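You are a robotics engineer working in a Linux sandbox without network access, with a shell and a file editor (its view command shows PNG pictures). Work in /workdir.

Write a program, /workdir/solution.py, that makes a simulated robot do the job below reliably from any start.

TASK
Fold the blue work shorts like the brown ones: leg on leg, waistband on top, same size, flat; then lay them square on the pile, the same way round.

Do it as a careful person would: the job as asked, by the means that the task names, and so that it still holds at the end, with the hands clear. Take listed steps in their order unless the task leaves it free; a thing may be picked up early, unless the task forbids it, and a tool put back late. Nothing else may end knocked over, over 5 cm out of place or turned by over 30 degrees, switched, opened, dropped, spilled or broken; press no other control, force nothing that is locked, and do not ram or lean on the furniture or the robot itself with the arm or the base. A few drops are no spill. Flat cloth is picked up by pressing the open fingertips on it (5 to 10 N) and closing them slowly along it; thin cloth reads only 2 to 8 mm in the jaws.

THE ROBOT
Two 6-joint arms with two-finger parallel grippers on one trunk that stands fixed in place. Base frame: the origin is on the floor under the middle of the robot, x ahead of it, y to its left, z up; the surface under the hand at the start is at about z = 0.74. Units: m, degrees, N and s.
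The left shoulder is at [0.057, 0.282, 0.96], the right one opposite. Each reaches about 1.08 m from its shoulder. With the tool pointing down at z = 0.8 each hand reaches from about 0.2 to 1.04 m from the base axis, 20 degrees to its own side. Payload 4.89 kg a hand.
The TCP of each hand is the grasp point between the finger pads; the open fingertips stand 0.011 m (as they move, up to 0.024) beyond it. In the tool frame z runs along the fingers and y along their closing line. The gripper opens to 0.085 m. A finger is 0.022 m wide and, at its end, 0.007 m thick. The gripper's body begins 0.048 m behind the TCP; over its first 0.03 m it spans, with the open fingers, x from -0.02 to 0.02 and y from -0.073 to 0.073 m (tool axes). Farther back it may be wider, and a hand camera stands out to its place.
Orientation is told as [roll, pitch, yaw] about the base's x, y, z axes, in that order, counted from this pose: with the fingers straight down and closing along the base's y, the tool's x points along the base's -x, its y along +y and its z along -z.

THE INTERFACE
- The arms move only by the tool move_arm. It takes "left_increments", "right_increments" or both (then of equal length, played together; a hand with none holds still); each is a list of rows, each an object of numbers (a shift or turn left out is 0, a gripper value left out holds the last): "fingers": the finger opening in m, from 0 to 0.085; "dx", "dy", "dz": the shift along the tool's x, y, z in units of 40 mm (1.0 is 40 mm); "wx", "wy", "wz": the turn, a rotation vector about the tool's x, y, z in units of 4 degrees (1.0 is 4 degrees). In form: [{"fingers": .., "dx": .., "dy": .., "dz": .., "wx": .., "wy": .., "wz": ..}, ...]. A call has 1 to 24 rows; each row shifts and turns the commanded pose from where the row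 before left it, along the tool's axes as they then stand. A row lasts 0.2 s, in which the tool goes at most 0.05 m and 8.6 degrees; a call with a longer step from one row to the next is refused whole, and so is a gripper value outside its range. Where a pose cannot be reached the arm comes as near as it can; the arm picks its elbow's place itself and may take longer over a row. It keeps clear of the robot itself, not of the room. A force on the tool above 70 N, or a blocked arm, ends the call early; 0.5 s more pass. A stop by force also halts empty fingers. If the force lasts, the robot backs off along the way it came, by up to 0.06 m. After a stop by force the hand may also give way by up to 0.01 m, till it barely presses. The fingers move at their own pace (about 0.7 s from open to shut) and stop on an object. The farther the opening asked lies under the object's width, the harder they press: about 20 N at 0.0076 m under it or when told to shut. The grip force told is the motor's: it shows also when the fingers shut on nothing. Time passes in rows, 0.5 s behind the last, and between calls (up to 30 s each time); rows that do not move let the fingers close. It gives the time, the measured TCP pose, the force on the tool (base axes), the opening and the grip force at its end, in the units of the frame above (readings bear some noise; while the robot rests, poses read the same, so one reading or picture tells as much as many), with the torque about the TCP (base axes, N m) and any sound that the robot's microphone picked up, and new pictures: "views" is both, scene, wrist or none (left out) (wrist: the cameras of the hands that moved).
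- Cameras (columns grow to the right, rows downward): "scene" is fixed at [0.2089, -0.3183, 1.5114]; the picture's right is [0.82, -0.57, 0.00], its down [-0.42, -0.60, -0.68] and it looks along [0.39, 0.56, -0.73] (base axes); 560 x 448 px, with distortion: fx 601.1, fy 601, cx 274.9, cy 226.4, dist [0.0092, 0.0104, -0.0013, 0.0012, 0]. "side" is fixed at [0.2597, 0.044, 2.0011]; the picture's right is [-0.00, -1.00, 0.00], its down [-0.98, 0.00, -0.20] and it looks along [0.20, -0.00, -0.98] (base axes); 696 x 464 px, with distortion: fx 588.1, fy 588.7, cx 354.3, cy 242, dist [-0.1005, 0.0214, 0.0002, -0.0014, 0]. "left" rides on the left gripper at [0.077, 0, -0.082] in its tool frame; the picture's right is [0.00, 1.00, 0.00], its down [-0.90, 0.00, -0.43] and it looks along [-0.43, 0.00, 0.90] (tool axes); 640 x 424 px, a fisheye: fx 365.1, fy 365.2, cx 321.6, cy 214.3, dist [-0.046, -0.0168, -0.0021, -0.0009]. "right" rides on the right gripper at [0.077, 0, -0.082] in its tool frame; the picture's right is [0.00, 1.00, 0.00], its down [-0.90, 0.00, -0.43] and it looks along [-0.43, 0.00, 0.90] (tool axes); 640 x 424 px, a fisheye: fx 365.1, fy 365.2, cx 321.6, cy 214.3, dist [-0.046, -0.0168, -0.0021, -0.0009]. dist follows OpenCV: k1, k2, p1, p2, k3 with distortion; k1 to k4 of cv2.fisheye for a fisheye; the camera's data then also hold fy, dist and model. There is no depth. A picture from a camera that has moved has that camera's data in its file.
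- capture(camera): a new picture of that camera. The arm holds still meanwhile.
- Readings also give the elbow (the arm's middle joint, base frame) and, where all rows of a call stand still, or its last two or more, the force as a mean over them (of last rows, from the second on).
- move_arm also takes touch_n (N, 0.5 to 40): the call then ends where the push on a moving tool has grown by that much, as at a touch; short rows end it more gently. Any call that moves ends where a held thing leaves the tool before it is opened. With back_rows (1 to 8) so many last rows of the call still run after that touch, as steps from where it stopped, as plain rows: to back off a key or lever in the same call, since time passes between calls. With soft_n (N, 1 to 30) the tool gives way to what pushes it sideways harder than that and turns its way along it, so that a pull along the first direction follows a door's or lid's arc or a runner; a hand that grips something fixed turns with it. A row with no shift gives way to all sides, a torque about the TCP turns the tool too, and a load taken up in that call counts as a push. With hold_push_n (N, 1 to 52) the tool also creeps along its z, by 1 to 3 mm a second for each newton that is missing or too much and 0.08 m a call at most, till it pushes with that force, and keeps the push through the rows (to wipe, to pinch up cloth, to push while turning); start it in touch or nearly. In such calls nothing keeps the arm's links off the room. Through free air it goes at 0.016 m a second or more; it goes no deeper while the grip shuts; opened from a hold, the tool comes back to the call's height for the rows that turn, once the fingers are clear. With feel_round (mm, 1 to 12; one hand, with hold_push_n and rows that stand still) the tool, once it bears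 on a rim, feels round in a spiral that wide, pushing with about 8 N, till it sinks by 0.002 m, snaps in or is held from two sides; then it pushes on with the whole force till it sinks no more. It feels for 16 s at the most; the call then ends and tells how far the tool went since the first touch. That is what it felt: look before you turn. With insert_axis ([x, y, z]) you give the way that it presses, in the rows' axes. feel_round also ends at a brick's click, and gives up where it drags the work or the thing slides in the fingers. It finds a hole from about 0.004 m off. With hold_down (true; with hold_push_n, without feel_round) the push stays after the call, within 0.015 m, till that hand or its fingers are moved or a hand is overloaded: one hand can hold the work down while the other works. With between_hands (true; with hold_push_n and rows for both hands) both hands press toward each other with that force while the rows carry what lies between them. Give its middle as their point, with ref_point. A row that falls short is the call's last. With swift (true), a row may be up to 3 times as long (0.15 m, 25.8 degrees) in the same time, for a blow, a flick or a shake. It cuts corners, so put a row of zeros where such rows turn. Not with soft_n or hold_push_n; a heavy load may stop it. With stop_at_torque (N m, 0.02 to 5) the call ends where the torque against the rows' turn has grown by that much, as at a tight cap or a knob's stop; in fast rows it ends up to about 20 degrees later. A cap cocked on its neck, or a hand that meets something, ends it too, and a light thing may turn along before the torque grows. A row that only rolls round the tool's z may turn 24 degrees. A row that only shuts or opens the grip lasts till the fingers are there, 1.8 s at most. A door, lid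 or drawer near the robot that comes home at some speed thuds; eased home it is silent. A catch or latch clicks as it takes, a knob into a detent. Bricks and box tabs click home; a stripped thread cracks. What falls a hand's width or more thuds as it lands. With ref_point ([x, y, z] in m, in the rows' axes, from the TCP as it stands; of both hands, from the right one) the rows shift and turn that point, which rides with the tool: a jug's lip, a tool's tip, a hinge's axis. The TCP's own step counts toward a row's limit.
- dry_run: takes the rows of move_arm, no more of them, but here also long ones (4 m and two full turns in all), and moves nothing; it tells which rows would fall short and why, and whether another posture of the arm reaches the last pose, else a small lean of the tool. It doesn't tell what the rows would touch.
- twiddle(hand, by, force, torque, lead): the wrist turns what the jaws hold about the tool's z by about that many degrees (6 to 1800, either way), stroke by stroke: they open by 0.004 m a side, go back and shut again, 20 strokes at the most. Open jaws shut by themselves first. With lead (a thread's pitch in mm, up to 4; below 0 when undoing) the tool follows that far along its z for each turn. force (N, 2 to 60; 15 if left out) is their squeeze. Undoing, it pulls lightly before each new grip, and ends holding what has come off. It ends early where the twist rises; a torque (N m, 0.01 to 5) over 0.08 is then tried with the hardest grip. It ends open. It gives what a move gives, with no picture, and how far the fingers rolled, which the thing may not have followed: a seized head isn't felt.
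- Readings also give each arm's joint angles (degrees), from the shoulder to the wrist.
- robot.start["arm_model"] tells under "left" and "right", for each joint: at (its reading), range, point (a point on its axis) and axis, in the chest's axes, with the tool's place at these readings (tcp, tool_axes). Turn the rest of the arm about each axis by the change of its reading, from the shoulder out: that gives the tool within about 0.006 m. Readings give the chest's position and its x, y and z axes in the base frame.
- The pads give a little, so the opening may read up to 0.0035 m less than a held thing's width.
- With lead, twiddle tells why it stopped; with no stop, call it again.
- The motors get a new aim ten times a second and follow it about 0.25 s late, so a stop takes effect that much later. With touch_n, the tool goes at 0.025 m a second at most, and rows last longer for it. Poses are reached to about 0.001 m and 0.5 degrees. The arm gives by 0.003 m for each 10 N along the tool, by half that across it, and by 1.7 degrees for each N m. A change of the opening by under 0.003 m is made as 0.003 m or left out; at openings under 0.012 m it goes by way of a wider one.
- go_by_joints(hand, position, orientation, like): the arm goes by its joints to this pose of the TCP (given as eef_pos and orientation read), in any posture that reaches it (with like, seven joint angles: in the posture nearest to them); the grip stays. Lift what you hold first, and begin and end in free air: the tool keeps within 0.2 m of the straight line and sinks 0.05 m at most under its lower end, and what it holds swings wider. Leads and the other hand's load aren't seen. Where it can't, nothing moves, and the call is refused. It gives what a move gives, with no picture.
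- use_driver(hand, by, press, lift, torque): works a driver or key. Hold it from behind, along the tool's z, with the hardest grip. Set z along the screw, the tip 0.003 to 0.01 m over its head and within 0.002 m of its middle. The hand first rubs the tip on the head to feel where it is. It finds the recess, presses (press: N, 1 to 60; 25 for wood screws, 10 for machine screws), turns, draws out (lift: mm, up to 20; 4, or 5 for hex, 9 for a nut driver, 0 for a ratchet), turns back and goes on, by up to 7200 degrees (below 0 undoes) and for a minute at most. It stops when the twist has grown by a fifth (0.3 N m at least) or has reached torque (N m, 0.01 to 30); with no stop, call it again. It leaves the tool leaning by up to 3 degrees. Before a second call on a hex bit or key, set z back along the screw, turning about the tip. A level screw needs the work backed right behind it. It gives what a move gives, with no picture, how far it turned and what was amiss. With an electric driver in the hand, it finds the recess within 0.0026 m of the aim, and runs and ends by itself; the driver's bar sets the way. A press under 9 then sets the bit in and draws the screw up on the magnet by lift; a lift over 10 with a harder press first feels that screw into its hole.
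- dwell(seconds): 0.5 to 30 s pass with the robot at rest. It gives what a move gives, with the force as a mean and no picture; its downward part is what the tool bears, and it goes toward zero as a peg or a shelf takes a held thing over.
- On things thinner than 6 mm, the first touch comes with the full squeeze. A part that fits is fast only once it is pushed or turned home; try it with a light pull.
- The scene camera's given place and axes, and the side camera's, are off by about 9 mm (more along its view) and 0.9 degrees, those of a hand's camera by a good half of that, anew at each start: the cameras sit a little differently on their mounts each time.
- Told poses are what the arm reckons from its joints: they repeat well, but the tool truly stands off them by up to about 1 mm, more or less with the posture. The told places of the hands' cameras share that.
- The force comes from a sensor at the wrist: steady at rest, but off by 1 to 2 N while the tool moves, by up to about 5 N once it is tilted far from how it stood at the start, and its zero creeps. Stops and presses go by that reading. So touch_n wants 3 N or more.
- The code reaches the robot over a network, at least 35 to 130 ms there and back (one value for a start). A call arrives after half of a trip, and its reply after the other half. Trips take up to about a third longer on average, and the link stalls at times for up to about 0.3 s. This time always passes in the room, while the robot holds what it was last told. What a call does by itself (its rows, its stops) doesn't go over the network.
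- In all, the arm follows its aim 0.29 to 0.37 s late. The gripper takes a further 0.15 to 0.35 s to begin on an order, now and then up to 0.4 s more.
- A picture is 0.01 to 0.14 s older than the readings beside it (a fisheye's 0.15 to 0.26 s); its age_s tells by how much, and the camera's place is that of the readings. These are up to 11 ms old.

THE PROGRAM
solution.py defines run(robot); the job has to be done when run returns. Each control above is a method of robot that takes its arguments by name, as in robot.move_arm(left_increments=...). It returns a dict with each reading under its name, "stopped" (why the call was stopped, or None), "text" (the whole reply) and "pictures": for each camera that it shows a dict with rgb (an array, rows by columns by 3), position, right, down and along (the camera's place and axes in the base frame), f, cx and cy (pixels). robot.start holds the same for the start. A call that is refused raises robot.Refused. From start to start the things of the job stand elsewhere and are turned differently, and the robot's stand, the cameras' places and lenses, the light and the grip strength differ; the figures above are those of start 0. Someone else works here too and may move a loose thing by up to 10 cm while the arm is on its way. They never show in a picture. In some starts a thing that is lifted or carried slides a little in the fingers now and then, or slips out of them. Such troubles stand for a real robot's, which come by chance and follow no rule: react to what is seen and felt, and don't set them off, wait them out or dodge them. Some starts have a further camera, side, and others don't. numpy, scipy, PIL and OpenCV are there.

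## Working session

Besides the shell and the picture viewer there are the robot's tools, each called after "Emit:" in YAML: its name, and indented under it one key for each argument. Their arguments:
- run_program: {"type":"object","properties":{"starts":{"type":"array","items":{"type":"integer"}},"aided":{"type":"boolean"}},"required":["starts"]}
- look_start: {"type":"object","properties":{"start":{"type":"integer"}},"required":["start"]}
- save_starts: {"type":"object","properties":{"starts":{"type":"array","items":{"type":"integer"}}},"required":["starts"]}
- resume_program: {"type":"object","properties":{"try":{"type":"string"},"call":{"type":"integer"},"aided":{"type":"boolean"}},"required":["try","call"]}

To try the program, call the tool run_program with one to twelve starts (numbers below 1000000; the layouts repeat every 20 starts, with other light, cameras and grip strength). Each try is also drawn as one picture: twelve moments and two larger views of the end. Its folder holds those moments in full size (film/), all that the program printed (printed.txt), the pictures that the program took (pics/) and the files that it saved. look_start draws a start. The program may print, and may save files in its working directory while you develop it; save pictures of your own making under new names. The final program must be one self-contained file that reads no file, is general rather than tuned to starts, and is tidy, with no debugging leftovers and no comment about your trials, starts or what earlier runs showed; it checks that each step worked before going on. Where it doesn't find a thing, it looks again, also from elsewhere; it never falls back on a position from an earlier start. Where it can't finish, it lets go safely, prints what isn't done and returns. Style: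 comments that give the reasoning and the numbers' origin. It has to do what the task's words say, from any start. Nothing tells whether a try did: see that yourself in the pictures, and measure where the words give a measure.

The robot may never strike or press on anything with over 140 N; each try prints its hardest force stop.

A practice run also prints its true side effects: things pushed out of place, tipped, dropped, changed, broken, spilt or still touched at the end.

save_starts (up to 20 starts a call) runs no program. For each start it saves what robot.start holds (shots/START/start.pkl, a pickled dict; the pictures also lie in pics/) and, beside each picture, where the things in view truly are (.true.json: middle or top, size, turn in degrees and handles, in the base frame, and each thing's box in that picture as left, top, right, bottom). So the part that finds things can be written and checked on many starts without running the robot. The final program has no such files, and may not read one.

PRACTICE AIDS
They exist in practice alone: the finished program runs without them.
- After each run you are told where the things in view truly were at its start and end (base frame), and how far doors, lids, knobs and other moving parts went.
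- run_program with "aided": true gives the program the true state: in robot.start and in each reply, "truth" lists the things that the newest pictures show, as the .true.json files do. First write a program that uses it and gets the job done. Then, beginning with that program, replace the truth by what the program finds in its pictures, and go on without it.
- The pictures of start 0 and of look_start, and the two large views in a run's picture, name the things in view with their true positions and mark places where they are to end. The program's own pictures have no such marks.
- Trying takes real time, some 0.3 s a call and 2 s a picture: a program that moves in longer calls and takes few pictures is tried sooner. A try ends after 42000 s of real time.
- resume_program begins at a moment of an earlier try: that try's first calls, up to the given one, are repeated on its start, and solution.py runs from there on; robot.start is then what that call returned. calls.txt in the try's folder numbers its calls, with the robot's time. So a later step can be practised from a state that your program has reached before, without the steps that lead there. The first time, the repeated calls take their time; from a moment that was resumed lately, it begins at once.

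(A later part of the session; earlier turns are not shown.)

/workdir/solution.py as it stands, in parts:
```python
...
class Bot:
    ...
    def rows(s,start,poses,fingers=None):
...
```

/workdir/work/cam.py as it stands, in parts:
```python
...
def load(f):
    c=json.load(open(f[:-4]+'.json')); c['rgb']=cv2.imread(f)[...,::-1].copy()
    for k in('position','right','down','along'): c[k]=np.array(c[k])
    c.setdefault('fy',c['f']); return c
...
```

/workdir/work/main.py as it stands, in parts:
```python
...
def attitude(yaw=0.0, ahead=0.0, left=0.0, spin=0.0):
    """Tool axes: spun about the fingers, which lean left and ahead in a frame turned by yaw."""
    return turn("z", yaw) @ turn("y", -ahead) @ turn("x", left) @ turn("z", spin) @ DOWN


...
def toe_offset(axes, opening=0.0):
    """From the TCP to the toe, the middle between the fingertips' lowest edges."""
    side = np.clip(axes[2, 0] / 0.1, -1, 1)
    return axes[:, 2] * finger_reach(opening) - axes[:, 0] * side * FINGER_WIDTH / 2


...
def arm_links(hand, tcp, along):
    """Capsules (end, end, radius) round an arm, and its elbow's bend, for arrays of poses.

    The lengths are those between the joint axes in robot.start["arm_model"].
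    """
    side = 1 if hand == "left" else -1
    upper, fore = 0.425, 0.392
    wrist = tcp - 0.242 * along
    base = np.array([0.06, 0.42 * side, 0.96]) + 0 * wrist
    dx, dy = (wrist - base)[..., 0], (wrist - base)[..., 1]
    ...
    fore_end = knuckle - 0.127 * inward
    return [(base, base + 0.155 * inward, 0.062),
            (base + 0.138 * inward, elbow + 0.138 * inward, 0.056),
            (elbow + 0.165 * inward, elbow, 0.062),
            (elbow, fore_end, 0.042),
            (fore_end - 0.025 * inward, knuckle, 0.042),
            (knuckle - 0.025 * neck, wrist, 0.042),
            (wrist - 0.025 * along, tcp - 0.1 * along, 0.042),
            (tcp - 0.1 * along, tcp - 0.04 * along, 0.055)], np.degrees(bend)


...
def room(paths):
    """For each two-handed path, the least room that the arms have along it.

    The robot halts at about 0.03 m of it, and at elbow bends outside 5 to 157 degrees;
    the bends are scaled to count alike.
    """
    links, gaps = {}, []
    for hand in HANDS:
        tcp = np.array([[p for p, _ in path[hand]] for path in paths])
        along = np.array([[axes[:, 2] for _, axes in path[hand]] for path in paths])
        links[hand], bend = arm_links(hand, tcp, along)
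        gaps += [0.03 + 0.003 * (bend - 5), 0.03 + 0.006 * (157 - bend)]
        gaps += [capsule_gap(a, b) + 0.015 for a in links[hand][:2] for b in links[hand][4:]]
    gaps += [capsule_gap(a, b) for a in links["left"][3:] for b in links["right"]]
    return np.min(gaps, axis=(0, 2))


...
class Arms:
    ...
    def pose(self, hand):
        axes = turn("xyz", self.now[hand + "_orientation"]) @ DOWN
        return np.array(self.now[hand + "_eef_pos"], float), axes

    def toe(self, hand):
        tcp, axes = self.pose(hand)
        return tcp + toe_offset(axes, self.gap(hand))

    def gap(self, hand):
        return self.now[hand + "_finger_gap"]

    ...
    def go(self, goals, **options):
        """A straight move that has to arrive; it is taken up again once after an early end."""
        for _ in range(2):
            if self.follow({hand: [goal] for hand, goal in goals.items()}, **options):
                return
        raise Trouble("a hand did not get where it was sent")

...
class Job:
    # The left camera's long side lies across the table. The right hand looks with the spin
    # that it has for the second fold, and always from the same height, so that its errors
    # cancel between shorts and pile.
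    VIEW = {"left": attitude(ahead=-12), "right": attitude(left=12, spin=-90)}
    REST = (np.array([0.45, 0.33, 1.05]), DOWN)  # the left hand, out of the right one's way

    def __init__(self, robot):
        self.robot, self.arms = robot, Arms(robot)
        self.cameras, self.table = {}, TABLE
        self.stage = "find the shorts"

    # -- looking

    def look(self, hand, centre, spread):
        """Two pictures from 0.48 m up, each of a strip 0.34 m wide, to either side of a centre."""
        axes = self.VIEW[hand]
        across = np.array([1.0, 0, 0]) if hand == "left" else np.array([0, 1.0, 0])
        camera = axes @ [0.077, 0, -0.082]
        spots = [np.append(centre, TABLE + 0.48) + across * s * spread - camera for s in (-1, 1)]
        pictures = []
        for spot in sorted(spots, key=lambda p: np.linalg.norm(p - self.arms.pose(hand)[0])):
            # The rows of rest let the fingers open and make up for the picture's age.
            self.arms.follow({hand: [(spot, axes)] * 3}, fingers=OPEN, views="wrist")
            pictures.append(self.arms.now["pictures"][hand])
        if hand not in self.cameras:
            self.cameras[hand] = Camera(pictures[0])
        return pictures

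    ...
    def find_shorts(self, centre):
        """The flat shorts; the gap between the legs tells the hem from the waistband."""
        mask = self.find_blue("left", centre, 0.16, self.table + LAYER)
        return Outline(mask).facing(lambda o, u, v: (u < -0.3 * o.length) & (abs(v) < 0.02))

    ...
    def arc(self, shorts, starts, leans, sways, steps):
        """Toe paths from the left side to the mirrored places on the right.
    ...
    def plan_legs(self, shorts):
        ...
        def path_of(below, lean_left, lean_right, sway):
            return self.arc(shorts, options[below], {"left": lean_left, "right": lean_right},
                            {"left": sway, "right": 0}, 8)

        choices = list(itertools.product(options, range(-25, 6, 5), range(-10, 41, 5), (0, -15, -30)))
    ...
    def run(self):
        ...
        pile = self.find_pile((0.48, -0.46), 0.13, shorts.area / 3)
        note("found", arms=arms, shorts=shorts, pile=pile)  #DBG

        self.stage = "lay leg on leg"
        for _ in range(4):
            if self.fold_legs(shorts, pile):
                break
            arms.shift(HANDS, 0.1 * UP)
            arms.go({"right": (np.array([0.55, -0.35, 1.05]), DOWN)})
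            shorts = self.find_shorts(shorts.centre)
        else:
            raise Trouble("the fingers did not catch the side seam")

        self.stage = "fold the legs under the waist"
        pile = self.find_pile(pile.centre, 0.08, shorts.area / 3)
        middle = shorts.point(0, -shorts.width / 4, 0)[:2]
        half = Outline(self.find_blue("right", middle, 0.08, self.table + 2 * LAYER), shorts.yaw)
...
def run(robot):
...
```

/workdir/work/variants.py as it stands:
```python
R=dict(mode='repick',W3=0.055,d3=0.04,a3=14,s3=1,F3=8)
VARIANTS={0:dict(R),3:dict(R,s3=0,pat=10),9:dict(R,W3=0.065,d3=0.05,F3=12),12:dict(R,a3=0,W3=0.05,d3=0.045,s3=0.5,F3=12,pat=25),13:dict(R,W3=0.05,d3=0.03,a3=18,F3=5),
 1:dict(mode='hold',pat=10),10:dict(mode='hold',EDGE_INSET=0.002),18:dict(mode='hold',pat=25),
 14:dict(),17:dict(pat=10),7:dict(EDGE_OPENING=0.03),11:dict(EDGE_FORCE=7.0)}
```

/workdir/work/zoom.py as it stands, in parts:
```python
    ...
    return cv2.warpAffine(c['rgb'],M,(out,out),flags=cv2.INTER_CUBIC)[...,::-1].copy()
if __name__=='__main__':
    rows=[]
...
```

```bash
cd /workdir && cat work/lib.py | head -100; ls runs/006_start2 runs/006_start2/*/ | head -80; cat shots/0/pics/*scene.true.json
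```

```text
import math, time, json, pickle
import numpy as np, cv2
from scipy.spatial.transform import Rotation as Rot, Slerp
np.set_printoptions(precision=4, suppress=True, linewidth=160)
DOWN=np.diag([-1.,1.,-1.])
def R_of(o): return Rot.from_euler('xyz',o,degrees=True).as_matrix()@DOWN
def o_of(R): return Rot.from_matrix(R@DOWN).as_euler('xyz',degrees=True)
def rot(axis,deg):
    a=np.array(axis,float); return Rot.from_rotvec(a/np.linalg.norm(a)*math.radians(deg)).as_matrix()
def Rz(d): return rot([0,0,1],d)
H=('left','right')
class Bot:
    def __init__(s,robot):
        s.r=robot; s.last=robot.start; s.t0=time.time(); s.n=0
    def pose(s,h): return np.array(s.last[h+'_eef_pos'],float),R_of(s.last[h+'_orientation'])
    def log(s,tag='',**kw):
        l=s.last; d=dict(n=s.n,tag=tag,t=l['time_s'],real=round(time.time()-s.t0),stop=l['stopped'],blue=blue(s),**kw)
        for h in H: d[h]=dict(p=l[h+'_eef_pos'],o=l[h+'_orientation'],F=l[h+'_contact_force'],gap=l[h+'_finger_gap'],grip=l[h+'_finger_force'])
        with open('log.jsonl','a') as f: f.write(json.dumps(d,default=lambda x:np.asarray(x).tolist())+'\n')
    def rows(s,start,poses,fingers=None):
        p,R=start; out=[]
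        for i,(q,S) in enumerate(poses):
            d=R.T@(q-p)/0.04; w=np.degrees(Rot.from_matrix(R.T@S).as_rotvec())/4
            r=dict(dx=d[0],dy=d[1],dz=d[2],wx=w[0],wy=w[1],wz=w[2])
            if fingers is not None:
                f=fingers[i] if np.ndim(fingers) else fingers
                if f is not None: r['fingers']=f
            out.append({k:float(v) for k,v in r.items()}); p,R=q,S
        return out
    def call(s,**k):
        s.last=s.r.move_arm(**k); s.n+=1; return s.last
    def path(s,paths,fingers=None,views=None,**k):
        fingers=fingers or {}
        rows={h:s.rows(s.pose(h),paths[h],fingers.get(h)) for h in paths}
        n=len(next(iter(rows.values())))
        for i in range(0,n,24):
            a={h+'_increments':rows[h][i:i+24] for h in rows}
            if views and i+24>=n: a['views']=views
            s.call(**a,**k)
            if s.last['stopped']: break
        return s.last
    def line(s,a,b,n):
        sl=Slerp([0,1],Rot.from_matrix([a[1],b[1]]))
        return [(a[0]+(b[0]-a[0])*t,sl(t).as_matrix()) for t in np.arange(1,n+1)/n]
    def go(s,goals,step=0.045,turn=8,fingers=None,n=1,**k):
        g={}
        for h,(p,R) in goals.items():
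            a=s.pose(h); R=a[1] if R is None else R; g[h]=(np.array(p,float),R)
            n=max(n,math.ceil(np.linalg.norm(g[h][0]-a[0])/step),math.ceil(np.degrees(Rot.from_matrix(a[1].T@R).magnitude())/turn))
        return s.path({h:s.line(s.pose(h),g[h],n) for h in g},fingers,**k)
    def cap(s,c):
        r=s.r.capture(camera=c); s.n+=1
        if 'left_eef_pos' in r: s.last=r
        return r['pictures'][c]
    def dry(s,goals):
        a={h+'_increments':s.rows(s.pose(h),[(np.array(p,float),R) for p,R in g]) for h,g in goals.items()}
        return s.r.dry_run(**a)
def project(c,P):
    d=np.asarray(P,float)-c['position']
    x,y,z=d@np.array(c['right']),d@np.array(c['down']),d@np.array(c['along'])
    k=c['dist']
    if c['model']=='fisheye':
        r=np.hypot(x,y)+1e-12; t=np.arctan2(r,z); t2=t*t
        m=t*(1+t2*(k[0]+t2*(k[1]+t2*(k[2]+t2*k[3]))))/r; u,v=x*m,y*m; ok=t<1.25
    else:
        zz=np.maximum(z,1e-6); x,y=x/zz,y/zz; r2=x*x+y*y
        m=1+r2*(k[0]+r2*(k[1]+r2*k[4]))
        u=x*m+2*k[2]*x*y+k[3]*(r2+2*x*x); v=y*m+k[2]*(r2+2*y*y)+2*k[3]*x*y; ok=(z>0)&(r2<1.2)
    u=c['cx']+c['f']*u; v=c['cy']+c['fy']*v
    return np.where(ok,u,-1e4),np.where(ok,v,-1e4)
def ortho(c,z=0.745,x=(0.15,1.0),y=(-0.8,0.6),res=0.002):
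    xs=np.arange(x[1],x[0],-res); ys=np.arange(y[1],y[0],-res)
    X,Y=np.meshgrid(xs,ys,indexing='ij')
    u,v=project(c,np.dstack([X,Y,np.full_like(X,z)]))
    return cv2.remap(c['rgb'],u.astype(np.float32),v.astype(np.float32),cv2.INTER_LINEAR)
def blue(b):
    for t in b.last.get('truth') or []:
        if 'blue' in t['name']: return t
def which(robot,table):
    p=np.array(robot.start['left_eef_pos'][:2])
    return min(table,key=lambda k:np.linalg.norm(np.array(STARTS[k])-p))
STARTS={0:(0.6939,0.2731),1:(0.6283,0.2895),2:(0.5982,0.2788),3:(0.5271,0.4109),4:(0.5044,0.3116),5:(0.5563,0.2639),6:(0.5354,0.3783),7:(0.4976,0.2579),8:(0.7184,0.3392),9:(0.5138,0.303),10:(0.5472,0.3207),11:(0.4791,0.3695),12:(0.5002,0.3448),13:(0.6248,0.3194),14:(0.6616,0.4165),15:(0.5022,0.2509),16:(0.6201,0.3722),17:(0.6624,0.4007),18:(0.6663,0.4212),19:(0.5864,0.2561)}
def tip(W): return 0.024-0.057*(1-math.sqrt(1-(max(W/2-0.006,0)/0.057)**2))
def half(u): return float(np.interp(u,[0,0.17,0.19,0.25,0.3,0.35,0.4,0.445,0.48],[0.317,0.30,0.287,0.279,0.266,0.246,0.222,0.198,0.198]))
def toe(R,W):
    """offset from the TCP to the lowest edge of the fingertips"""
    return R[:,2]*tip(W)-R[:,0]*0.011*np.clip(R[2,0]/0.1,-1,1)
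def smooth(s): return 0.5*s+0.5*(0.5-0.5*math.cos(math.pi*s))
def pinch(b,G,W,F,shift,top,n=8,shut=0.0,views='both'):
    """G: hand -> (xy, R)"""
    b.go({h:(np.r_[G[h][0],top+0.003]-toe(G[h][1],W),G[h][1]) for h in G},fingers={h:W for h in G},step=0.03); b.log('low')
    a={}
    for h in G:
        R=G[h][1]; rows=[{}]*5; w0=W
        for i in range(n):
            w=W+(0.004-W)*(i+1)/n
            d=R.T@(np.r_[shift,0]/n)-np.array([0,0,tip(w)-tip(w0)])*0.7; w0=w
            rows.append({'fingers':float(w),'dx':float(d[0]/0.04),'dy':float(d[1]/0.04),'dz':float(d[2]/0.04)})
        a[h+'_increments']=rows+[{'fingers':shut}]
    b.call(**a,hold_push_n=F,views=views); b.log('shut')
runs/006_start2:
calls.txt
film
film.png
log.jsonl
pics
printed.txt
solution.py

runs/006_start2/film/:
00_0s.png
01_8s.png
02_13s.png
03_17s.png
04_22s.png
05_27s.png
06_41s.png
07_44s.png
08_48s.png
09_52s.png
10_61s.png
11_61s.png

runs/006_start2/pics/:
000_left.json
000_left.png
000_right.json
000_right.png
000_scene.json
000_scene.png
000_side.json
000_side.png
003_left.json
003_left.png
003_right.json
003_right.png
005_left.json
005_left.png
005_right.json
005_right.png
005_scene.json
005_scene.png
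007_left.json
007_left.png
007_right.json
007_right.png
007_scene.json
007_scene.png
008_side.json
008_side.png
009_left.json
009_left.png
010_side.json
010_side.png
014_right.json
014_right.png
014_scene.json
014_scene.png
015_left.json
015_left.png
015_right.json
015_right.png
015_scene.json
015_scene.png
016_side.json
016_side.png
019_left.json
019_left.png
019_right.json
019_right.png
019_scene.json
019_scene.png
020_left.json
020_left.png
020_right.json
020_right.png
020_scene.json
020_scene.png
021_side.json
021_side.png
{"time_s": 0.0, "things": [{"name": "blue work shorts", "centre": [0.488, 0.03, 0.743], "corners": [[0.25, 0.347, 0.746], [0.25, -0.287, 0.746], [0.729, -0.165, 0.75], [0.73, 0.229, 0.746]], "top_z": 0.757, "own_corners": [[0.25, -0.287, 0.746], [0.25, 0.347, 0.746], [0.73, 0.229, 0.746], [0.729, -0.165, 0.75]], "lies_open": 1.0, "neck": [0.73, 0.03, 0.743], "box": [41, 209, 502, 454]}, {"name": "folded brown shorts", "centre": [0.454, -0.467, 0.764], "size": [0.317, 0.278, 0.016], "yaw": -83.0, "tilt": 0, "foot_top_z": [0.756, 0.772]}]}
```

View /workdir/start0/pics/000_side.png

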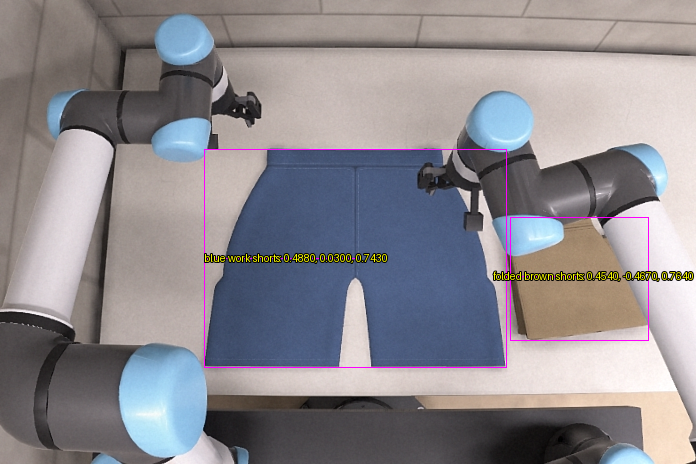

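View /workdir/runs/006_start2/film.png

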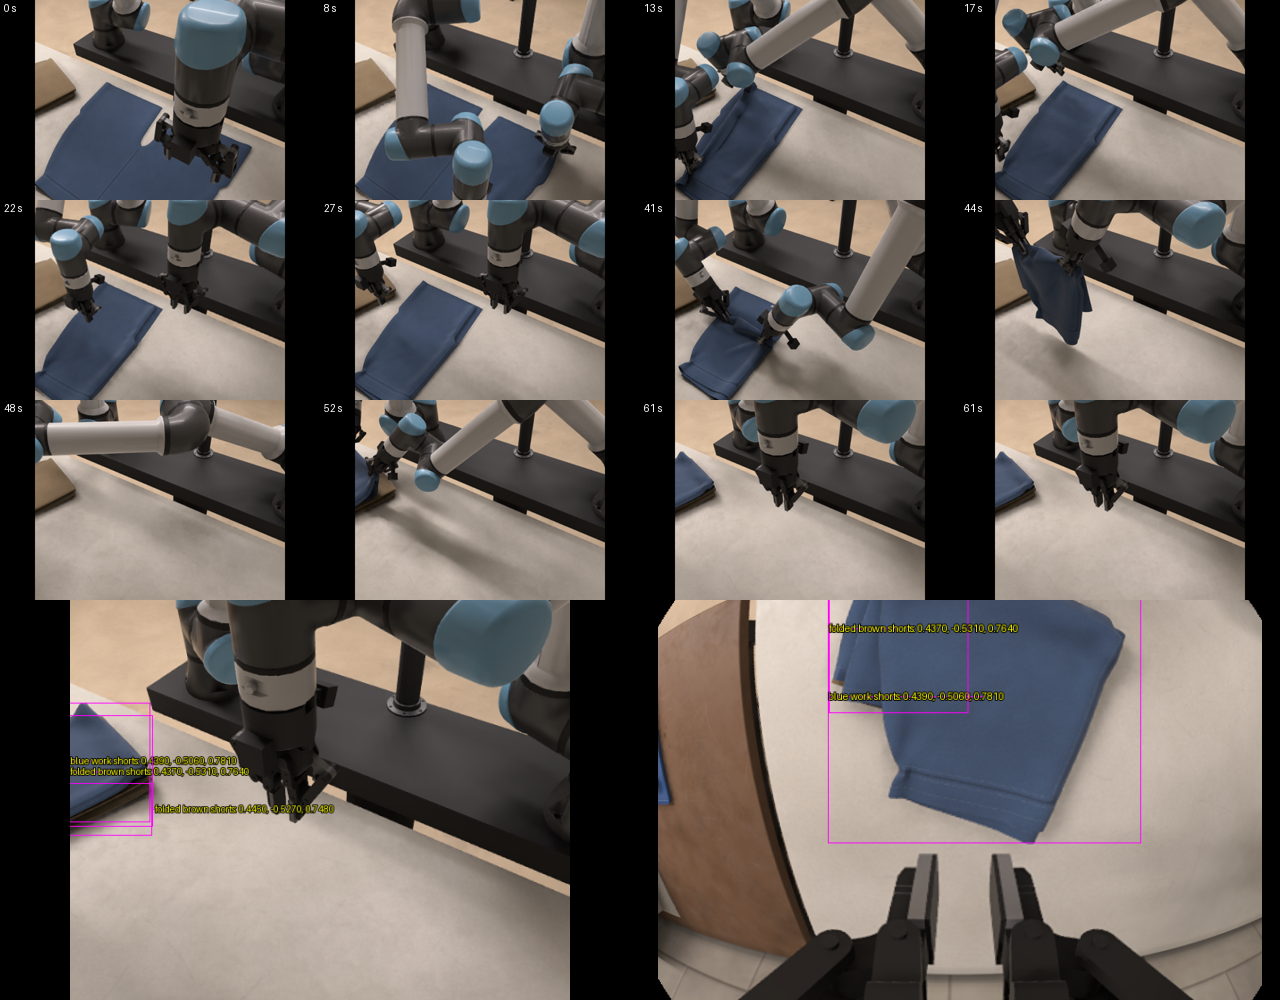

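```bash
cd /workdir && cat > work/fake.py <<'EOF'
"""kinematic stand-in: catches bugs and clearance problems"""
import sys, pickle, json, math, copy, importlib.util, os, time
import numpy as np, cv2
from scipy.spatial.transform import Rotation as Rot
DOWN=np.diag([-1.,1.,-1.]); H=('left','right')
def half(u): return float(np.interp(u,[0,0.17,0.19,0.25,0.3,0.35,0.4,0.445,0.48],[0.317,0.30,0.287,0.279,0.266,0.246,0.222,0.198,0.198]))
US=np.linspace(0,0.48,40)
def Rz(d): a=math.radians(d); return np.array([[math.cos(a),-math.sin(a)],[math.sin(a),math.cos(a)]])
def packet(): # centred
    L=0.278
    pts=[(L/2,0.1585)]+[(L/2-(0.48-u),0.1585-half(u)) for u in np.linspace(0.48,0.40,5)]+[(0.063,-0.1585),(-L/2,0.1585-0.29),(-L/2,0.1585)]
    return np.array(pts)
class Refused(Exception): pass
class Fake:
    Refused=Refused
    def __init__(s,k,M):
        s.M=M; s.start=pickle.load(open(f'/workdir/shots/{k}/start.pkl','rb')); s.k=k
        T={}
        import glob
        for f in glob.glob(f'/workdir/shots/{k}/pics/*.true.json'):
            for t in json.load(open(f))['things']:
                if 'brown' in t['name'] and t['centre'][2]<0.76: continue
                T[t['name']]=t
        b=T['blue work shorts']; s.x0=b['own_corners'][0][0]; s.yc=b['neck'][1]
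        lay=pickle.load(open('/workdir/work/lay.pkl','rb'))
        s.pile=lay[k]
        s.pose={h:[np.array(s.start[h+'_eef_pos'],float),Rot.from_euler('xyz',s.start[h+'_orientation'],degrees=True).as_matrix()@DOWN] for h in H}
        s.gap={h:0.085 for h in H}; s.hold={h:False for h in H}; s.t=0; s.state=0; s.n=0; s.minroom=[]; s.place=None
        c=s.start['pictures']['left']; s.cam={k:c[k] for k in('f','fy','cx','cy','dist','model')}
        v,u=np.mgrid[:424,:640]; x=(u-c['cx'])/c['f']; y=(v-c['cy'])/c['fy']; r=np.hypot(x,y)+1e-9
        th=np.linspace(0,1.3,500); rr=th*np.polyval([*c['dist'][::-1],1],th**2); t=np.interp(r,rr,th)
        s.rays=np.dstack([np.sin(t)*x/r,np.sin(t)*y/r,np.cos(t)]); s.fing=c['rgb'][300:350].copy()
    def polys(s):
        px,py,yaw=s.pile[-3:]
        out=[(packet()@Rz(yaw).T+[px,py],0.772,(150,120,80))]
        right=[(s.x0+u,s.yc-half(u)) for u in US]
        if s.state==0: P=right+[(s.x0+u,s.yc+half(u)) for u in US[::-1]]+[(s.x0,s.yc+.035),(s.x0+.19,s.yc+.012),(s.x0+.19,s.yc-.012),(s.x0,s.yc-.035)]
        elif s.state==1: P=right+[(s.x0+.48,s.yc-.012),(s.x0+.19,s.yc-.012),(s.x0,s.yc-.035)]
        else: P=packet()@Rz(s.place[1]).T+s.place[0]
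        out.append((np.array(P),0.744 if s.state<2 else s.place[2],(60,85,130)))
        return sorted(out,key=lambda o:o[1])
    def picture(s,h):
        p,R=s.pose[h]; pos=p+R@[0.077,0,-0.082]; a=math.asin(0.43)
        right=R@[0,1,0]; down=R@[-math.cos(a),0,-math.sin(a)]; along=R@[-math.sin(a),0,math.cos(a)]
        d=s.rays@np.array([right,down,along]); rgb=np.full((424,640,3),(205,198,190),np.uint8)
        for P,z,col in s.polys():
            q=pos[:2]+d[...,:2]*((z-pos[2])/np.minimum(d[...,2],-1e-3))[...,None]
            m=np.zeros((2000,2000),np.uint8); cv2.fillPoly(m,[np.round((P+[0,1])*1000).astype(np.int32)],1)
            i=np.clip(np.round((q+[0,1])*1000),0,1999).astype(int); rgb[m[i[...,1],i[...,0]]>0]=col
        rgb[300:350]=s.fing
        return dict(s.cam,rgb=rgb,position=pos,right=right,down=down,along=along)
    def reply(s,pics=()):
        r=dict(time_s=s.t,stopped=None,text='',pictures={h:s.picture(h) for h in pics})
        for h in H:
            r[h+'_eef_pos']=s.pose[h][0].tolist(); r[h+'_orientation']=Rot.from_matrix(s.pose[h][1]@DOWN).as_euler('xyz',degrees=True).tolist()
            r[h+'_finger_gap']=s.gap[h]; r[h+'_contact_force']=[0,0,0]; r[h+'_finger_force']=0; r[h+'_wrist_torque']=[0,0,0]
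        return r
    def capture(s,camera):
        s.n+=1
        if camera not in H: raise Refused()
        return s.reply([camera])
    def move_arm(s,views=None,hold_push_n=None,**k):
        s.n+=1; rows={h:k[h+'_increments'] for h in H if h+'_increments' in k}; n={len(r) for r in rows.values()}
        assert len(n)==1; n=n.pop(); assert 1<=n<=24,n
        path={h:[] for h in H}; was=dict(s.hold)
        for i in range(n):
            for h in rows:
                r=rows[h][i]; d=np.array([r.get(a,0) for a in('dx','dy','dz')])*.04; w=np.array([r.get(a,0) for a in('wx','wy','wz')])*4
                assert np.linalg.norm(d)<=.05 and np.linalg.norm(w)<=8.6,(d,w)
                p,R=s.pose[h]; s.pose[h]=[p+R@d,R@Rot.from_rotvec(w,degrees=True).as_matrix()]
                if 'fingers' in r:
                    assert 0<=r['fingers']<=.085
                    if r['fingers']>0.015:
                        if s.hold[h] and h=='right':
                            if s.state==0: s.state=1
                            else:
                                s.state=2; toe=sum(s.pose[g][0]+s.M.toe_offset(s.pose[g][1]) for g in H)/2; e=s.pose['left'][0]-s.pose['right'][0]
                                yaw=math.degrees(math.atan2(-e[0],e[1])); s.place=(toe[:2]+Rz(yaw)@[0.115,-.008],yaw,toe[2]-.004)
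                        s.hold[h]=False
                    elif hold_push_n and r['fingers']==0: s.hold[h]=True
                    s.gap[h]=0.006 if s.hold[h] else r['fingers']
            for h in H: path[h].append(tuple(s.pose[h]))
        room=s.M.room([path])[0]; s.minroom.append((round(float(room),3),s.n))
        zmin=min((p+s.M.toe_offset(R,s.gap[h]))[2] for h in H for p,R in path[h]); zmax=max(p[2] for h in rows for p,R in path[h])
        if zmin<0.737 or zmax>1.17: print('   z',s.n,round(zmin,3),round(zmax,3))
        s.t+=n*.2+.6
        return s.reply(list(rows) if views else ())
if __name__=='__main__':
    spec=importlib.util.spec_from_file_location('sol','/workdir/solution.py')
    os.makedirs('/tmp/fake',exist_ok=True); os.chdir('/tmp/fake')
    for k in map(int,sys.argv[1:]):
        M=importlib.util.module_from_spec(spec); spec.loader.exec_module(M); M.LOG=f'log{k}.jsonl'
        if os.path.exists(M.LOG): os.remove(M.LOG)
        f=Fake(k,M); t=time.time(); M.run(f)
        print(k,'calls',f.n,'sim',round(f.t),'cpu',round(time.time()-t),'room',sorted(f.minroom)[:4],'pile',np.round(f.pile[-3:],3),'end',f.place and (np.round(f.place[0],3),round(f.place[1],1)))
EOF
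python3 -c "
import pickle;print(pickle.load(open('work/lay.pkl','rb')))"
cat work/main.py work/dbg.py work/variants.py > solution.py; timeout 500 python3 work/fake.py 0 1 14
```

```text
{0: (0.25, 0.03, [0.454, -0.467], 7.0), 1: (0.3, 0.03, [0.463, -0.52], 21.0), 2: (0.25, 0.03, [0.437, -0.531], -19), 3: (0.3, 0.13, [0.489, -0.42], -6.0), 4: (0.25, 0.03, [0.394, -0.526], -6), 5: (0.25, 0.03, [0.434, -0.5], -5), 6: (0.25, 0.08, [0.453, -0.476], 6.0), 7: (0.25, 0.03, [0.432, -0.518], 11), 8: (0.25, 0.03, [0.476, -0.487], 3.0), 9: (0.35, 0.03, [0.475, -0.475], 7.0), 10: (0.35, 0.08, [0.569, -0.447], -6.0), 11: (0.25, 0.13, None, None), 12: (0.3, 0.08, [0.543, -0.44], 20.0), 13: (0.3, 0.03, [0.509, -0.503], -7.0), 14: (0.25, 0.03, [0.454, -0.526], 21.0), 15: (0.3, 0.03, [0.508, -0.5], 4.0), 16: (0.35, 0.08, [0.502, -0.443], 6.0), 17: (0.3, 0.03, [0.557, -0.496], -26.0), 18: (0.25, 0.13, [0.425, -0.378], -6.0), 19: (0.3, 0.03, [0.531, -0.528], 18.0)}Traceback (most recent call last):
  File "/workdir/work/fake.py", line 94, in <module>
    f=Fake(k,M); t=time.time(); M.run(f)
                                ~~~~~^^^
  File "/workdir/solution.py", line 697, in run
    job.run()
    ~~~~~~~^^
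  File "/workdir/solution.py", line 619, in run
    shorts = self.find_shorts((0.54, 0.08))
  File "/workdir/solution.py", line 430, in find_shorts
    mask = self.find_blue("left", centre, 0.16, self.table + LAYER)
  File "/workdir/solution.py", line 426, in find_blue
    return self.find(hand, centre, spread, pick, "the blue shorts")
           ~~~~~~~~~^^^^^^^^^^^^^^^^^^^^^^^^^^^^^^^^^^^^^^^^^^^^^^^
  File "/workdir/solution.py", line 408, in find
    mask, tint = pick(self.cameras_view(hand, centre, spread))
                      ~~~~~~~~~~~~~~~~~^^^^^^^^^^^^^^^^^^^^^^
  File "/workdir/solution.py", line 418, in cameras_view
    pictures = self.look(hand, centre, spread)
  File "/workdir/solution.py", line 398, in look
    self.arms.follow({hand: [(spot, axes)] * 3}, fingers=OPEN, views="wrist")
    ~~~~~~~~~~~~~~~~^^^^^^^^^^^^^^^^^^^^^^^^^^^^^^^^^^^^^^^^^^^^^^^^^^^^^^^^^
  File "/workdir/solution.py", line 324, in follow
    self.send({hand: [rows[hand][i] for i in part] for hand in rows}, **options)
    ~~~~~~~~~^^^^^^^^^^^^^^^^^^^^^^^^^^^^^^^^^^^^^^^^^^^^^^^^^^^^^^^^^^^^^^^^^^^
  File "/workdir/solution.py", line 295, in send
    self.now = self.robot.move_arm(**{h + "_increments": r for h, r in rows.items()}, **options)
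               ~~~~~~~~~~~~~~~~~~~^^^^^^^^^^^^^^^^^^^^^^^^^^^^^^^^^^^^^^^^^^^^^^^^^^^^^^^^^^^^^^
  File "/workdir/work/fake.py", line 87, in move_arm
    return s.reply(list(rows) if views else ())
           ~~~~~~~^^^^^^^^^^^^^^^^^^^^^^^^^^^^^
  File "/workdir/work/fake.py", line 53, in reply
    r=dict(time_s=s.t,stopped=None,text='',pictures={h:s.picture(h) for h in pics})
                                                       ~~~~~~~~~^^^
  File "/workdir/work/fake.py", line 46, in picture
    for P,z,col in s.polys():
                   ~~~~~~~^^
  File "/workdir/work/fake.py", line 35, in polys
    out=[(packet()@Rz(yaw).T+[px,py],0.772,(150,120,80))]
          ~~~~~~~~~~~~~~~~~~^~~~~~~~
ValueError: setting an array element with a sequence. The requested array has an inhomogeneous shape after 1 dimensions. The detected shape was (2,) + inhomogeneous part.
```

```bash
cd /workdir && sed -i 's/s.pile=lay\[k\]/s.pile=(*(lay[k][2] or [0.45,-0.38]),lay[k][3] or 0.)/' work/fake.py; timeout 550 python3 work/fake.py 0 1 14 3 9 12 13 10 18 17 7 11
```

```text
0 calls 71 sim 116 cpu 5 room [(0.015, 1), (0.048, 17), (0.051, 14), (0.052, 65)] pile [ 0.454 -0.467  7.   ] end (array([ 0.457, -0.468]), 6.7)
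1 calls 62 sim 102 cpu 5 room [(0.015, 1), (0.015, 8), (0.015, 9), (0.015, 10)] pile [ 0.463 -0.52  21.   ] end (array([ 0.453, -0.516]), 21.0)
14 calls 50 sim 89 cpu 4 room [(0.015, 1), (0.045, 14), (0.049, 17), (0.057, 16)] pile [ 0.454 -0.526 21.   ] end (array([ 0.453, -0.523]), 21.0)
3 calls 75 sim 121 cpu 5 room [(0.015, 2), (0.015, 9), (0.015, 10), (0.027, 14)] pile [ 0.489 -0.42  -6.   ] end (array([ 0.499, -0.422]), -5.8)
9 calls 71 sim 116 cpu 5 room [(0.015, 2), (0.029, 17), (0.035, 14), (0.043, 16)] pile [ 0.475 -0.475  7.   ] end (array([ 0.492, -0.476]), 6.7)
12 calls 75 sim 121 cpu 5 room [(0.015, 2), (0.015, 8), (0.015, 9), (0.015, 10)] pile [ 0.543 -0.44  20.   ] end (array([ 0.554, -0.439]), 19.7)
13 calls 71 sim 117 cpu 4 room [(0.015, 1), (0.028, 14), (0.031, 17), (0.038, 16)] pile [ 0.509 -0.503 -7.   ] end (array([ 0.506, -0.504]), -7.2)
10 calls 58 sim 97 cpu 5 room [(0.015, 2), (0.015, 9), (0.015, 10), (0.036, 14)] pile [ 0.569 -0.447 -6.   ] end (array([ 0.57 , -0.443]), -5.8)
18 calls 62 sim 101 cpu 5 room [(0.015, 1), (0.015, 8), (0.015, 9), (0.015, 10)] pile [ 0.425 -0.378 -6.   ] end (array([ 0.422, -0.374]), -5.8)
17 calls 54 sim 93 cpu 4 room [(0.015, 1), (0.028, 14), (0.031, 17), (0.035, 21)] pile [  0.557  -0.496 -26.   ] end (array([ 0.559, -0.492]), -26.3)
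7 calls 50 sim 88 cpu 4 room [(0.015, 2), (0.038, 46), (0.045, 14), (0.048, 17)] pile [ 0.432 -0.518 11.   ] end (array([ 0.429, -0.515]), 10.7)
11 calls 50 sim 88 cpu 4 room [(0.015, 2), (0.033, 14), (0.036, 17), (0.04, 9)] pile [ 0.45 -0.38  0.  ] end (array([ 0.453, -0.376]), -0.0)
```

```bash
cd /workdir && cat > work/flog.py <<'EOF'
import sys,json,numpy as np
np.set_printoptions(precision=3,suppress=True,linewidth=200)
n=0
for l in map(json.loads,open(sys.argv[1])):
    if l['tag']=='call':
        n+=1; print(n,l['rows'],*[f"{np.array(l[h]['p'])} {np.round(l[h]['o']).astype(int)} g{l[h]['gap']:.3f}" for h in('left','right')],l['stop'] or '')
    else: print('   ',l['tag'],{k:v for k,v in l.items() if k in('choice','room','errors','shorts','pile','half','why')})
EOF
python3 work/flog.py /tmp/fake/log1.jsonl | head -40; python3 work/flog.py /tmp/fake/log9.jsonl | head -32
```

```text
    start {}
1 9 [0.758 0.08  1.124] [ 0 12  0] g0.085 [ 0.58  -0.153  0.998] [0 0 0] g0.085 
2 10 [0.438 0.08  1.124] [ 0 12  0] g0.085 [ 0.58  -0.153  0.998] [0 0 0] g0.085 
3 6 [0.45 0.33 1.05] [0 0 0] g0.085 [ 0.58  -0.153  0.998] [0 0 0] g0.085 
4 14 [0.45 0.33 1.05] [0 0 0] g0.085 [ 0.48  -0.388  1.124] [  0  12 -90] g0.085 
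5 8 [0.45 0.33 1.05] [0 0 0] g0.085 [ 0.48  -0.648  1.124] [  0  12 -90] g0.085 
    found {'shorts': {'c': [0.5397343581645304, 0.023880237777261813], 'yaw': 0.25, 'L': 0.4836518738497214, 'W': 0.6279836998881756, 'A': 0.25274399999999997}, 'pile': {'c': [0.4542194248538105, -0.5181211252852244], 'yaw': 21.0, 'L': 0.2809428978710486, 'W': 0.315549911171413, 'A': 0.077136}}
    plan {'choice': [0.025, -20, 0, -15], 'room': 0.06627188092076702}
6 9 [0.355 0.311 0.835] [ 0 20  0] g0.038 [ 0.48  -0.648  1.124] [  0  12 -90] g0.085 
7 13 [0.355 0.311 0.835] [ 0 20  0] g0.038 [ 0.651 -0.126  0.978] [  2   4 -34] g0.038 
8 12 [0.355 0.311 0.835] [ 0 20  0] g0.038 [0.756 0.195 0.837] [0 0 0] g0.038 
    hover {'errors': {'left': -0.0009711925489774199, 'right': -0.000194238509795484}}
9 3 [0.329 0.31  0.772] [ 0 20  0] g0.038 [0.756 0.195 0.769] [0 0 0] g0.038 
10 11 [0.329 0.295 0.773] [ 0 20  0] g0.006 [0.756 0.18  0.771] [0 0 0] g0.006 
    pinched {}
11 22 [ 0.332 -0.24   0.786] [ 0 20  0] g0.006 [ 0.757 -0.121  0.784] [0 0 0] g0.006 
    arc {}
12 16 [ 0.332 -0.315  0.846] [ 0 20  0] g0.030 [ 0.758 -0.199  0.843] [0 0 0] g0.030 
    swept {}
13 5 [ 0.332 -0.193  0.836] [ 0 20  0] g0.000 [ 0.757 -0.077  0.834] [0 0 0] g0.000 
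14 14 [ 0.332 -0.3    0.846] [ 0 20  0] g0.000 [ 0.757 -0.184  0.844] [0 0 0] g0.000 
    stroked {}
15 5 [ 0.332 -0.283  0.775] [ 0 20  0] g0.000 [ 0.757 -0.167  0.773] [0 0 0] g0.000 
16 5 [ 0.332 -0.283  0.775] [ 0 20  0] g0.000 [ 0.757 -0.167  0.773] [0 0 0] g0.000 
17 3 [ 0.332 -0.283  0.845] [ 0 20  0] g0.000 [ 0.757 -0.167  0.843] [0 0 0] g0.000 
    patted {}
18 15 [0.45 0.33 1.05] [0 0 0] g0.000 [ 0.757 -0.167  0.843] [0 0 0] g0.000 
19 7 [0.45 0.33 1.05] [0 0 0] g0.000 [ 0.541 -0.159  0.834] [0 0 0] g0.000 
20 14 [0.45 0.33 1.05] [0 0 0] g0.000 [ 0.541 -0.266  0.844] [0 0 0] g0.000 
    stroked {}
21 14 [0.45 0.33 1.05] [0 0 0] g0.000 [ 0.454 -0.496  1.124] [  0  12 -90] g0.085 
22 6 [0.45 0.33 1.05] [0 0 0] g0.000 [ 0.454 -0.656  1.124] [  0  12 -90] g0.085 
23 11 [0.45 0.33 1.05] [0 0 0] g0.000 [ 0.54  -0.272  1.124] [  0  12 -90] g0.085 
24 6 [0.45 0.33 1.05] [0 0 0] g0.000 [ 0.54  -0.112  1.124] [  0  12 -90] g0.085 
    half {'half': {'c': [0.5319978105761902, -0.13249822420884275], 'yaw': 0.25, 'L': 0.4789959145557325, 'W': 0.303112621299314, 'A': 0.121432}, 'pile': {'c': [0.45426682456347495, -0.5183510814641304], 'yaw': 21.0, 'L': 0.2809001947587694, 'W': 0.31595315660455653, 'A': 0.07715999999999999}}
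25 8 [0.45 0.33 1.05] [0 0 0] g0.000 [ 0.487 -0.218  0.831] [  0  20 -90] g0.070 
26 12 [ 0.486 -0.026  0.831] [  0 -20 -90] g0.070 [ 0.487 -0.218  0.831] [  0  20 -90] g0.070 
27 2 [ 0.486 -0.026  0.774] [  0 -20 -90] g0.070 [ 0.487 -0.218  0.774] [  0  20 -90] g0.070 
28 15 [ 0.486 -0.024  0.779] [  0 -20 -90] g0.006 [ 0.487 -0.22   0.779] [  0  20 -90] g0.006 
    pinched2 {}
    start {}
1 8 [0.438 0.08  1.124] [ 0 12  0] g0.085 [ 0.693 -0.187  0.975] [0 0 0] g0.085 
2 10 [0.758 0.08  1.124] [ 0 12  0] g0.085 [ 0.693 -0.187  0.975] [0 0 0] g0.085 
3 9 [0.45 0.33 1.05] [0 0 0] g0.085 [ 0.693 -0.187  0.975] [0 0 0] g0.085 
4 14 [0.45 0.33 1.05] [0 0 0] g0.085 [ 0.48  -0.388  1.124] [  0  12 -90] g0.085 
5 8 [0.45 0.33 1.05] [0 0 0] g0.085 [ 0.48  -0.648  1.124] [  0  12 -90] g0.085 
    found {'shorts': {'c': [0.5900000000000005, 0.029000000000000914], 'yaw': 0.0, 'L': 0.4820000000000005, 'W': 0.6280000000000006, 'A': 0.252548}, 'pile': {'c': [0.4742020758015579, -0.4733225620073033], 'yaw': 6.75, 'L': 0.28063817297842963, 'W': 0.3158925103441547, 'A': 0.07693599999999999}}
    plan {'choice': [0.025, -5, 20, -30], 'room': 0.06098898627430641}
6 8 [0.383 0.319 0.838] [0 5 0] g0.038 [ 0.48  -0.648  1.124] [  0  12 -90] g0.085 
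7 13 [0.383 0.319 0.838] [0 5 0] g0.038 [ 0.668 -0.121  0.976] [  6  -8 -35] g0.038 
8 12 [0.383 0.319 0.838] [0 5 0] g0.038 [0.783 0.203 0.835] [  0 -20   0] g0.038 
    hover {'errors': {'left': -0.00019999999999999982, 'right': 0.00019999999999999982}}
9 3 [0.376 0.319 0.77 ] [0 5 0] g0.038 [0.809 0.203 0.772] [  0 -20   0] g0.038 
10 11 [0.377 0.304 0.771] [0 5 0] g0.006 [0.808 0.188 0.773] [  0 -20   0] g0.006 
    pinched {}
11 22 [ 0.377 -0.236  0.785] [0 5 0] g0.006 [ 0.808 -0.12   0.786] [  0 -20   0] g0.006 
    arc {}
12 15 [ 0.376 -0.29   0.844] [0 5 0] g0.030 [ 0.809 -0.19   0.846] [  0 -20   0] g0.030 
    swept {}
13 5 [ 0.377 -0.184  0.835] [0 5 0] g0.000 [ 0.808 -0.068  0.836] [  0 -20   0] g0.000 
14 14 [ 0.377 -0.291  0.845] [0 5 0] g0.000 [ 0.808 -0.175  0.846] [  0 -20   0] g0.000 
    stroked {}
15 15 [0.45 0.33 1.05] [0 0 0] g0.000 [ 0.808 -0.175  0.846] [  0 -20   0] g0.000 
16 7 [0.45 0.33 1.05] [0 0 0] g0.000 [ 0.59  -0.152  0.834] [0 0 0] g0.000 
17 14 [0.45 0.33 1.05] [0 0 0] g0.000 [ 0.59  -0.259  0.844] [0 0 0] g0.000 
    stroked {}
18 14 [0.45 0.33 1.05] [0 0 0] g0.000 [ 0.474 -0.452  1.124] [  0  12 -90] g0.085 
19 6 [0.45 0.33 1.05] [0 0 0] g0.000 [ 0.474 -0.612  1.124] [  0  12 -90] g0.085 
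20 11 [0.45 0.33 1.05] [0 0 0] g0.000 [ 0.59  -0.266  1.124] [  0  12 -90] g0.085 
21 6 [0.45 0.33 1.05] [0 0 0] g0.000 [ 0.59  -0.106  1.124] [  0  12 -90] g0.085 
    half {'half': {'c': [0.5900000000000005, -0.13299999999999923], 'yaw': 0.0, 'L': 0.4780000000000005, 'W': 0.30400000000000027, 'A': 0.121332}, 'pile': {'c': [0.4741610661315959, -0.4733521389542203], 'yaw': 6.75, 'L': 0.28033510500222925, 'W': 0.31584612707888493, 'A': 0.07685199999999999}}
22 8 [0.45 0.33 1.05] [0 0 0] g0.000 [ 0.545 -0.22   0.831] [  0  20 -90] g0.070 
```

```bash
cd /workdir && python3 - <<'EOF'
import re
p='work/main.py'; s=open(p).read()
def rep(a,b,n=1):
    global s
    assert s.count(a)>=1,a
    s=s.replace(a,b)
rep('''"""Capsules (end, end, radius) round an arm, and its elbow's bend, for arrays of poses.''','''"""Capsules (end, end, radius) round an arm, and its spare reach, for arrays of poses.''')
rep('''(tcp - 0.1 * along, tcp - 0.04 * along, 0.055)], np.degrees(bend)''','''(tcp - 0.1 * along, tcp - 0.04 * along, 0.055)], np.minimum(upper + fore - span, span - 0.166)''')
rep('''    The robot halts at about 0.03 m of it, and at elbow bends outside 5 to 157 degrees;
    the bends are scaled to count alike.''','''    The robot halts at about 0.03 m of it, and where an elbow is straight or fully bent.''')
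rep('''links[hand], bend = arm_links''','''links[hand], spare = arm_links''')
rep('''gaps += [0.03 + 0.003 * (bend - 5), 0.03 + 0.006 * (157 - bend)]''','''gaps.append(0.03 + 1.5 * spare)''')
rep('''VIEW = {"left": attitude(ahead=-12)''','''VIEW = {"left": attitude(ahead=-4)''')
rep('''        camera = axes @ [0.077, 0, -0.082]
''','''        camera = axes @ [0.077, 0, -0.082] + (across * 0.07 if hand == "left" else 0)
''')
rep('''            return self.arc(shorts, options[below], {"left": lean_left, "right": lean_right},
                            {"left": sway, "right": 0}, 8)
''','''            paths = self.arc(shorts, options[below], {"left": lean_left, "right": lean_right},
                             {"left": sway, "right": 0}, 8)
            for path in paths.values():  # the look before the pinch, the strokes after the fold
                (first, axes), (last, _) = path[0], path[-1]
                path.append((first + shorts.axes @ [0, 0.02, 0] - 0.075 * axes[:, 2], axes))
                path += [(last + shorts.axes @ [0, -0.07, z], axes) for z in (0, 0.06)]
            return paths
''')
rep('''        shorts = self.find_shorts((0.54, 0.08))
        arms.go({"left": self.REST})''','''        arms.go({"right": self.ASIDE})
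        shorts = self.find_shorts((0.54, 0.08))
        arms.go({"left": self.REST})''')
rep('''arms.go({"right": (np.array([0.55, -0.35, 1.05]), DOWN)})''','''arms.go({"right": self.ASIDE})''')
rep('''  # the left hand, out of the right one's way
''','''  # the left hand, out of the right one's way
    ASIDE = (np.array([0.48, -0.38, 1.1]), DOWN)  # the right hand, out of the left one's view
''')
open(p,'w').write(s)
EOF
python3 -c "
import math;print(math.sqrt(.425**2+.392**2+2*.425*.392*math.cos(math.radians(157))))"
cat work/main.py work/dbg.py work/variants.py > solution.py; timeout 550 python3 work/fake.py 0 1 14 3 9 12 13 10 18 17 7 11 2 4 5 6 8 15 16 19; for k in 0 1 3 9 10 12 18; do grep '"plan"' /tmp/fake/log$k.jsonl | cut -c35-; done
```

```text
0.16606258708585409
0 calls 72 sim 118 cpu 5 room [(0.051, 66), (0.052, 9), (0.054, 68), (0.055, 18)] pile [ 0.454 -0.467  7.   ] end (array([ 0.456, -0.469]), 6.8)
1 calls 63 sim 103 cpu 5 room [(0.048, 15), (0.051, 18), (0.056, 9), (0.056, 22)] pile [ 0.463 -0.52  21.   ] end (array([ 0.453, -0.517]), 21.0)
14 calls 51 sim 91 cpu 4 room [(0.047, 9), (0.053, 15), (0.055, 18), (0.061, 38)] pile [ 0.454 -0.526 21.   ] end (array([ 0.453, -0.523]), 21.0)
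3 calls 76 sim 124 cpu 5 room [(0.022, 10), (0.022, 11), (0.037, 15), (0.04, 18)] pile [ 0.489 -0.42  -6.   ] end (array([ 0.499, -0.423]), -5.7)
9 calls 72 sim 118 cpu 5 room [(0.051, 13), (0.051, 18), (0.056, 10), (0.056, 11)] pile [ 0.475 -0.475  7.   ] end (array([ 0.492, -0.476]), 6.7)
12 calls 76 sim 122 cpu 5 room [(0.04, 10), (0.04, 11), (0.041, 9), (0.048, 15)] pile [ 0.543 -0.44  20.   ] end (array([ 0.554, -0.438]), 19.7)
13 calls 72 sim 118 cpu 5 room [(0.047, 9), (0.051, 15), (0.054, 18), (0.061, 66)] pile [ 0.509 -0.503 -7.   ] end (array([ 0.506, -0.504]), -7.2)
10 calls 59 sim 99 cpu 5 room [(0.024, 10), (0.024, 11), (0.045, 9), (0.046, 15)] pile [ 0.569 -0.447 -6.   ] end (array([ 0.57 , -0.443]), -5.7)
18 calls 63 sim 103 cpu 5 room [(0.042, 10), (0.042, 11), (0.048, 57), (0.049, 9)] pile [ 0.425 -0.378 -6.   ] end (array([ 0.422, -0.374]), -5.8)
17 calls 55 sim 94 cpu 3 room [(0.047, 9), (0.051, 15), (0.054, 18), (0.059, 22)] pile [  0.557  -0.496 -26.   ] end (array([ 0.559, -0.492]), -26.2)
7 calls 51 sim 90 cpu 4 room [(0.038, 47), (0.045, 9), (0.052, 45), (0.053, 15)] pile [ 0.432 -0.518 11.   ] end (array([ 0.429, -0.515]), 10.7)
11 calls 51 sim 90 cpu 3 room [(0.033, 10), (0.033, 11), (0.042, 9), (0.045, 15)] pile [ 0.45 -0.38  0.  ] end (array([ 0.453, -0.375]), -0.0)
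2 calls 51 sim 91 cpu 3 room [(0.047, 9), (0.053, 15), (0.054, 45), (0.055, 18)] pile [  0.437  -0.531 -19.   ] end (array([ 0.439, -0.527]), -18.8)
4 calls 51 sim 91 cpu 3 room [(0.023, 47), (0.029, 45), (0.048, 9), (0.053, 15)] pile [ 0.394 -0.526 -6.   ] end (array([ 0.394, -0.523]), -6.0)
5 calls 51 sim 90 cpu 3 room [(0.043, 9), (0.047, 45), (0.048, 47), (0.054, 15)] pile [ 0.434 -0.5   -5.   ] end (array([ 0.438, -0.496]), -4.8)
6 calls 51 sim 91 cpu 4 room [(0.047, 9), (0.053, 45), (0.053, 47), (0.054, 15)] pile [ 0.453 -0.476  6.   ] end (array([ 0.453, -0.472]), 6.0)
8 calls 51 sim 90 cpu 4 room [(0.051, 9), (0.052, 15), (0.055, 18), (0.056, 45)] pile [ 0.476 -0.487  3.   ] end (array([ 0.472, -0.483]), 2.7)
15 calls 51 sim 89 cpu 4 room [(0.05, 15), (0.055, 10), (0.055, 11), (0.055, 18)] pile [ 0.508 -0.5    4.   ] end (array([ 0.51 , -0.496]), 4.0)
16 calls 51 sim 90 cpu 4 room [(0.034, 10), (0.034, 11), (0.044, 15), (0.047, 18)] pile [ 0.502 -0.443  6.   ] end (array([ 0.497, -0.439]), 5.8)
19 calls 51 sim 90 cpu 4 room [(0.05, 15), (0.055, 10), (0.055, 11), (0.055, 18)] pile [ 0.531 -0.528 18.   ] end (array([ 0.532, -0.523]), 17.5)
 null, "choice": [0.025, -25, 0, 0], "room": 0.05267666856710632}
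 null, "choice": [0.1502744138278616, 20, 15], "room": 0.11107275762333335}
 null, "choice": [0.15288631486480864, 20, -15], "room": 0.06694872770099108}
 null, "choice": [0.075, -10, 5, 0], "room": 0.049483472349032394}
 null, "choice": [0.1504500973793847, 20, 15], "room": 0.11347829133844278}
 null, "choice": [0.1504500973793847, 20, -30], "room": 0.06859542019832418}
 null, "choice": [0.025, -10, 30, 0], "room": 0.03855737555602929}
 null, "choice": [0.1504736909869174, 20, 15], "room": 0.11347829133844278}
 null, "choice": [0.15200000000000016, 20, 15], "room": 0.06046765166456462}
 null, "choice": [0.075, 5, 15, 0], "room": 0.04951461422981871}
 null, "choice": [0.15016755250111463, 20, 15], "room": 0.11347829133844278}
 null, "choice": [0.15200000000000016, 20, 0], "room": 0.06273404554388873}
 null, "choice": [0.05, 5, 25, -15], "room": 0.04563105959485073}
 null, "choice": [0.1507463855931424, 20, 15], "room": 0.11347829133844284}
 null, "choice": [0.1507463855931424, 50, 15], "room": 0.08413266752141282}
 null, "choice": [0.05, -10, 15, 0], "room": 0.04881256040257024}
 null, "choice": [0.1502587493817521, 20, 15], "room": 0.11347829133844278}
 null, "choice": [0.15200000000000016, 20, 5], "room": 0.06887475553791284}
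 null, "choice": [0.025, -20, 20, 0], "room": 0.043554578615055135}
 null, "choice": [0.15057949327741216, 20, 15], "room": 0.11347829133844278}
 null, "choice": [0.15057949327741216, 20, -5], "room": 0.06434838511729016}
```

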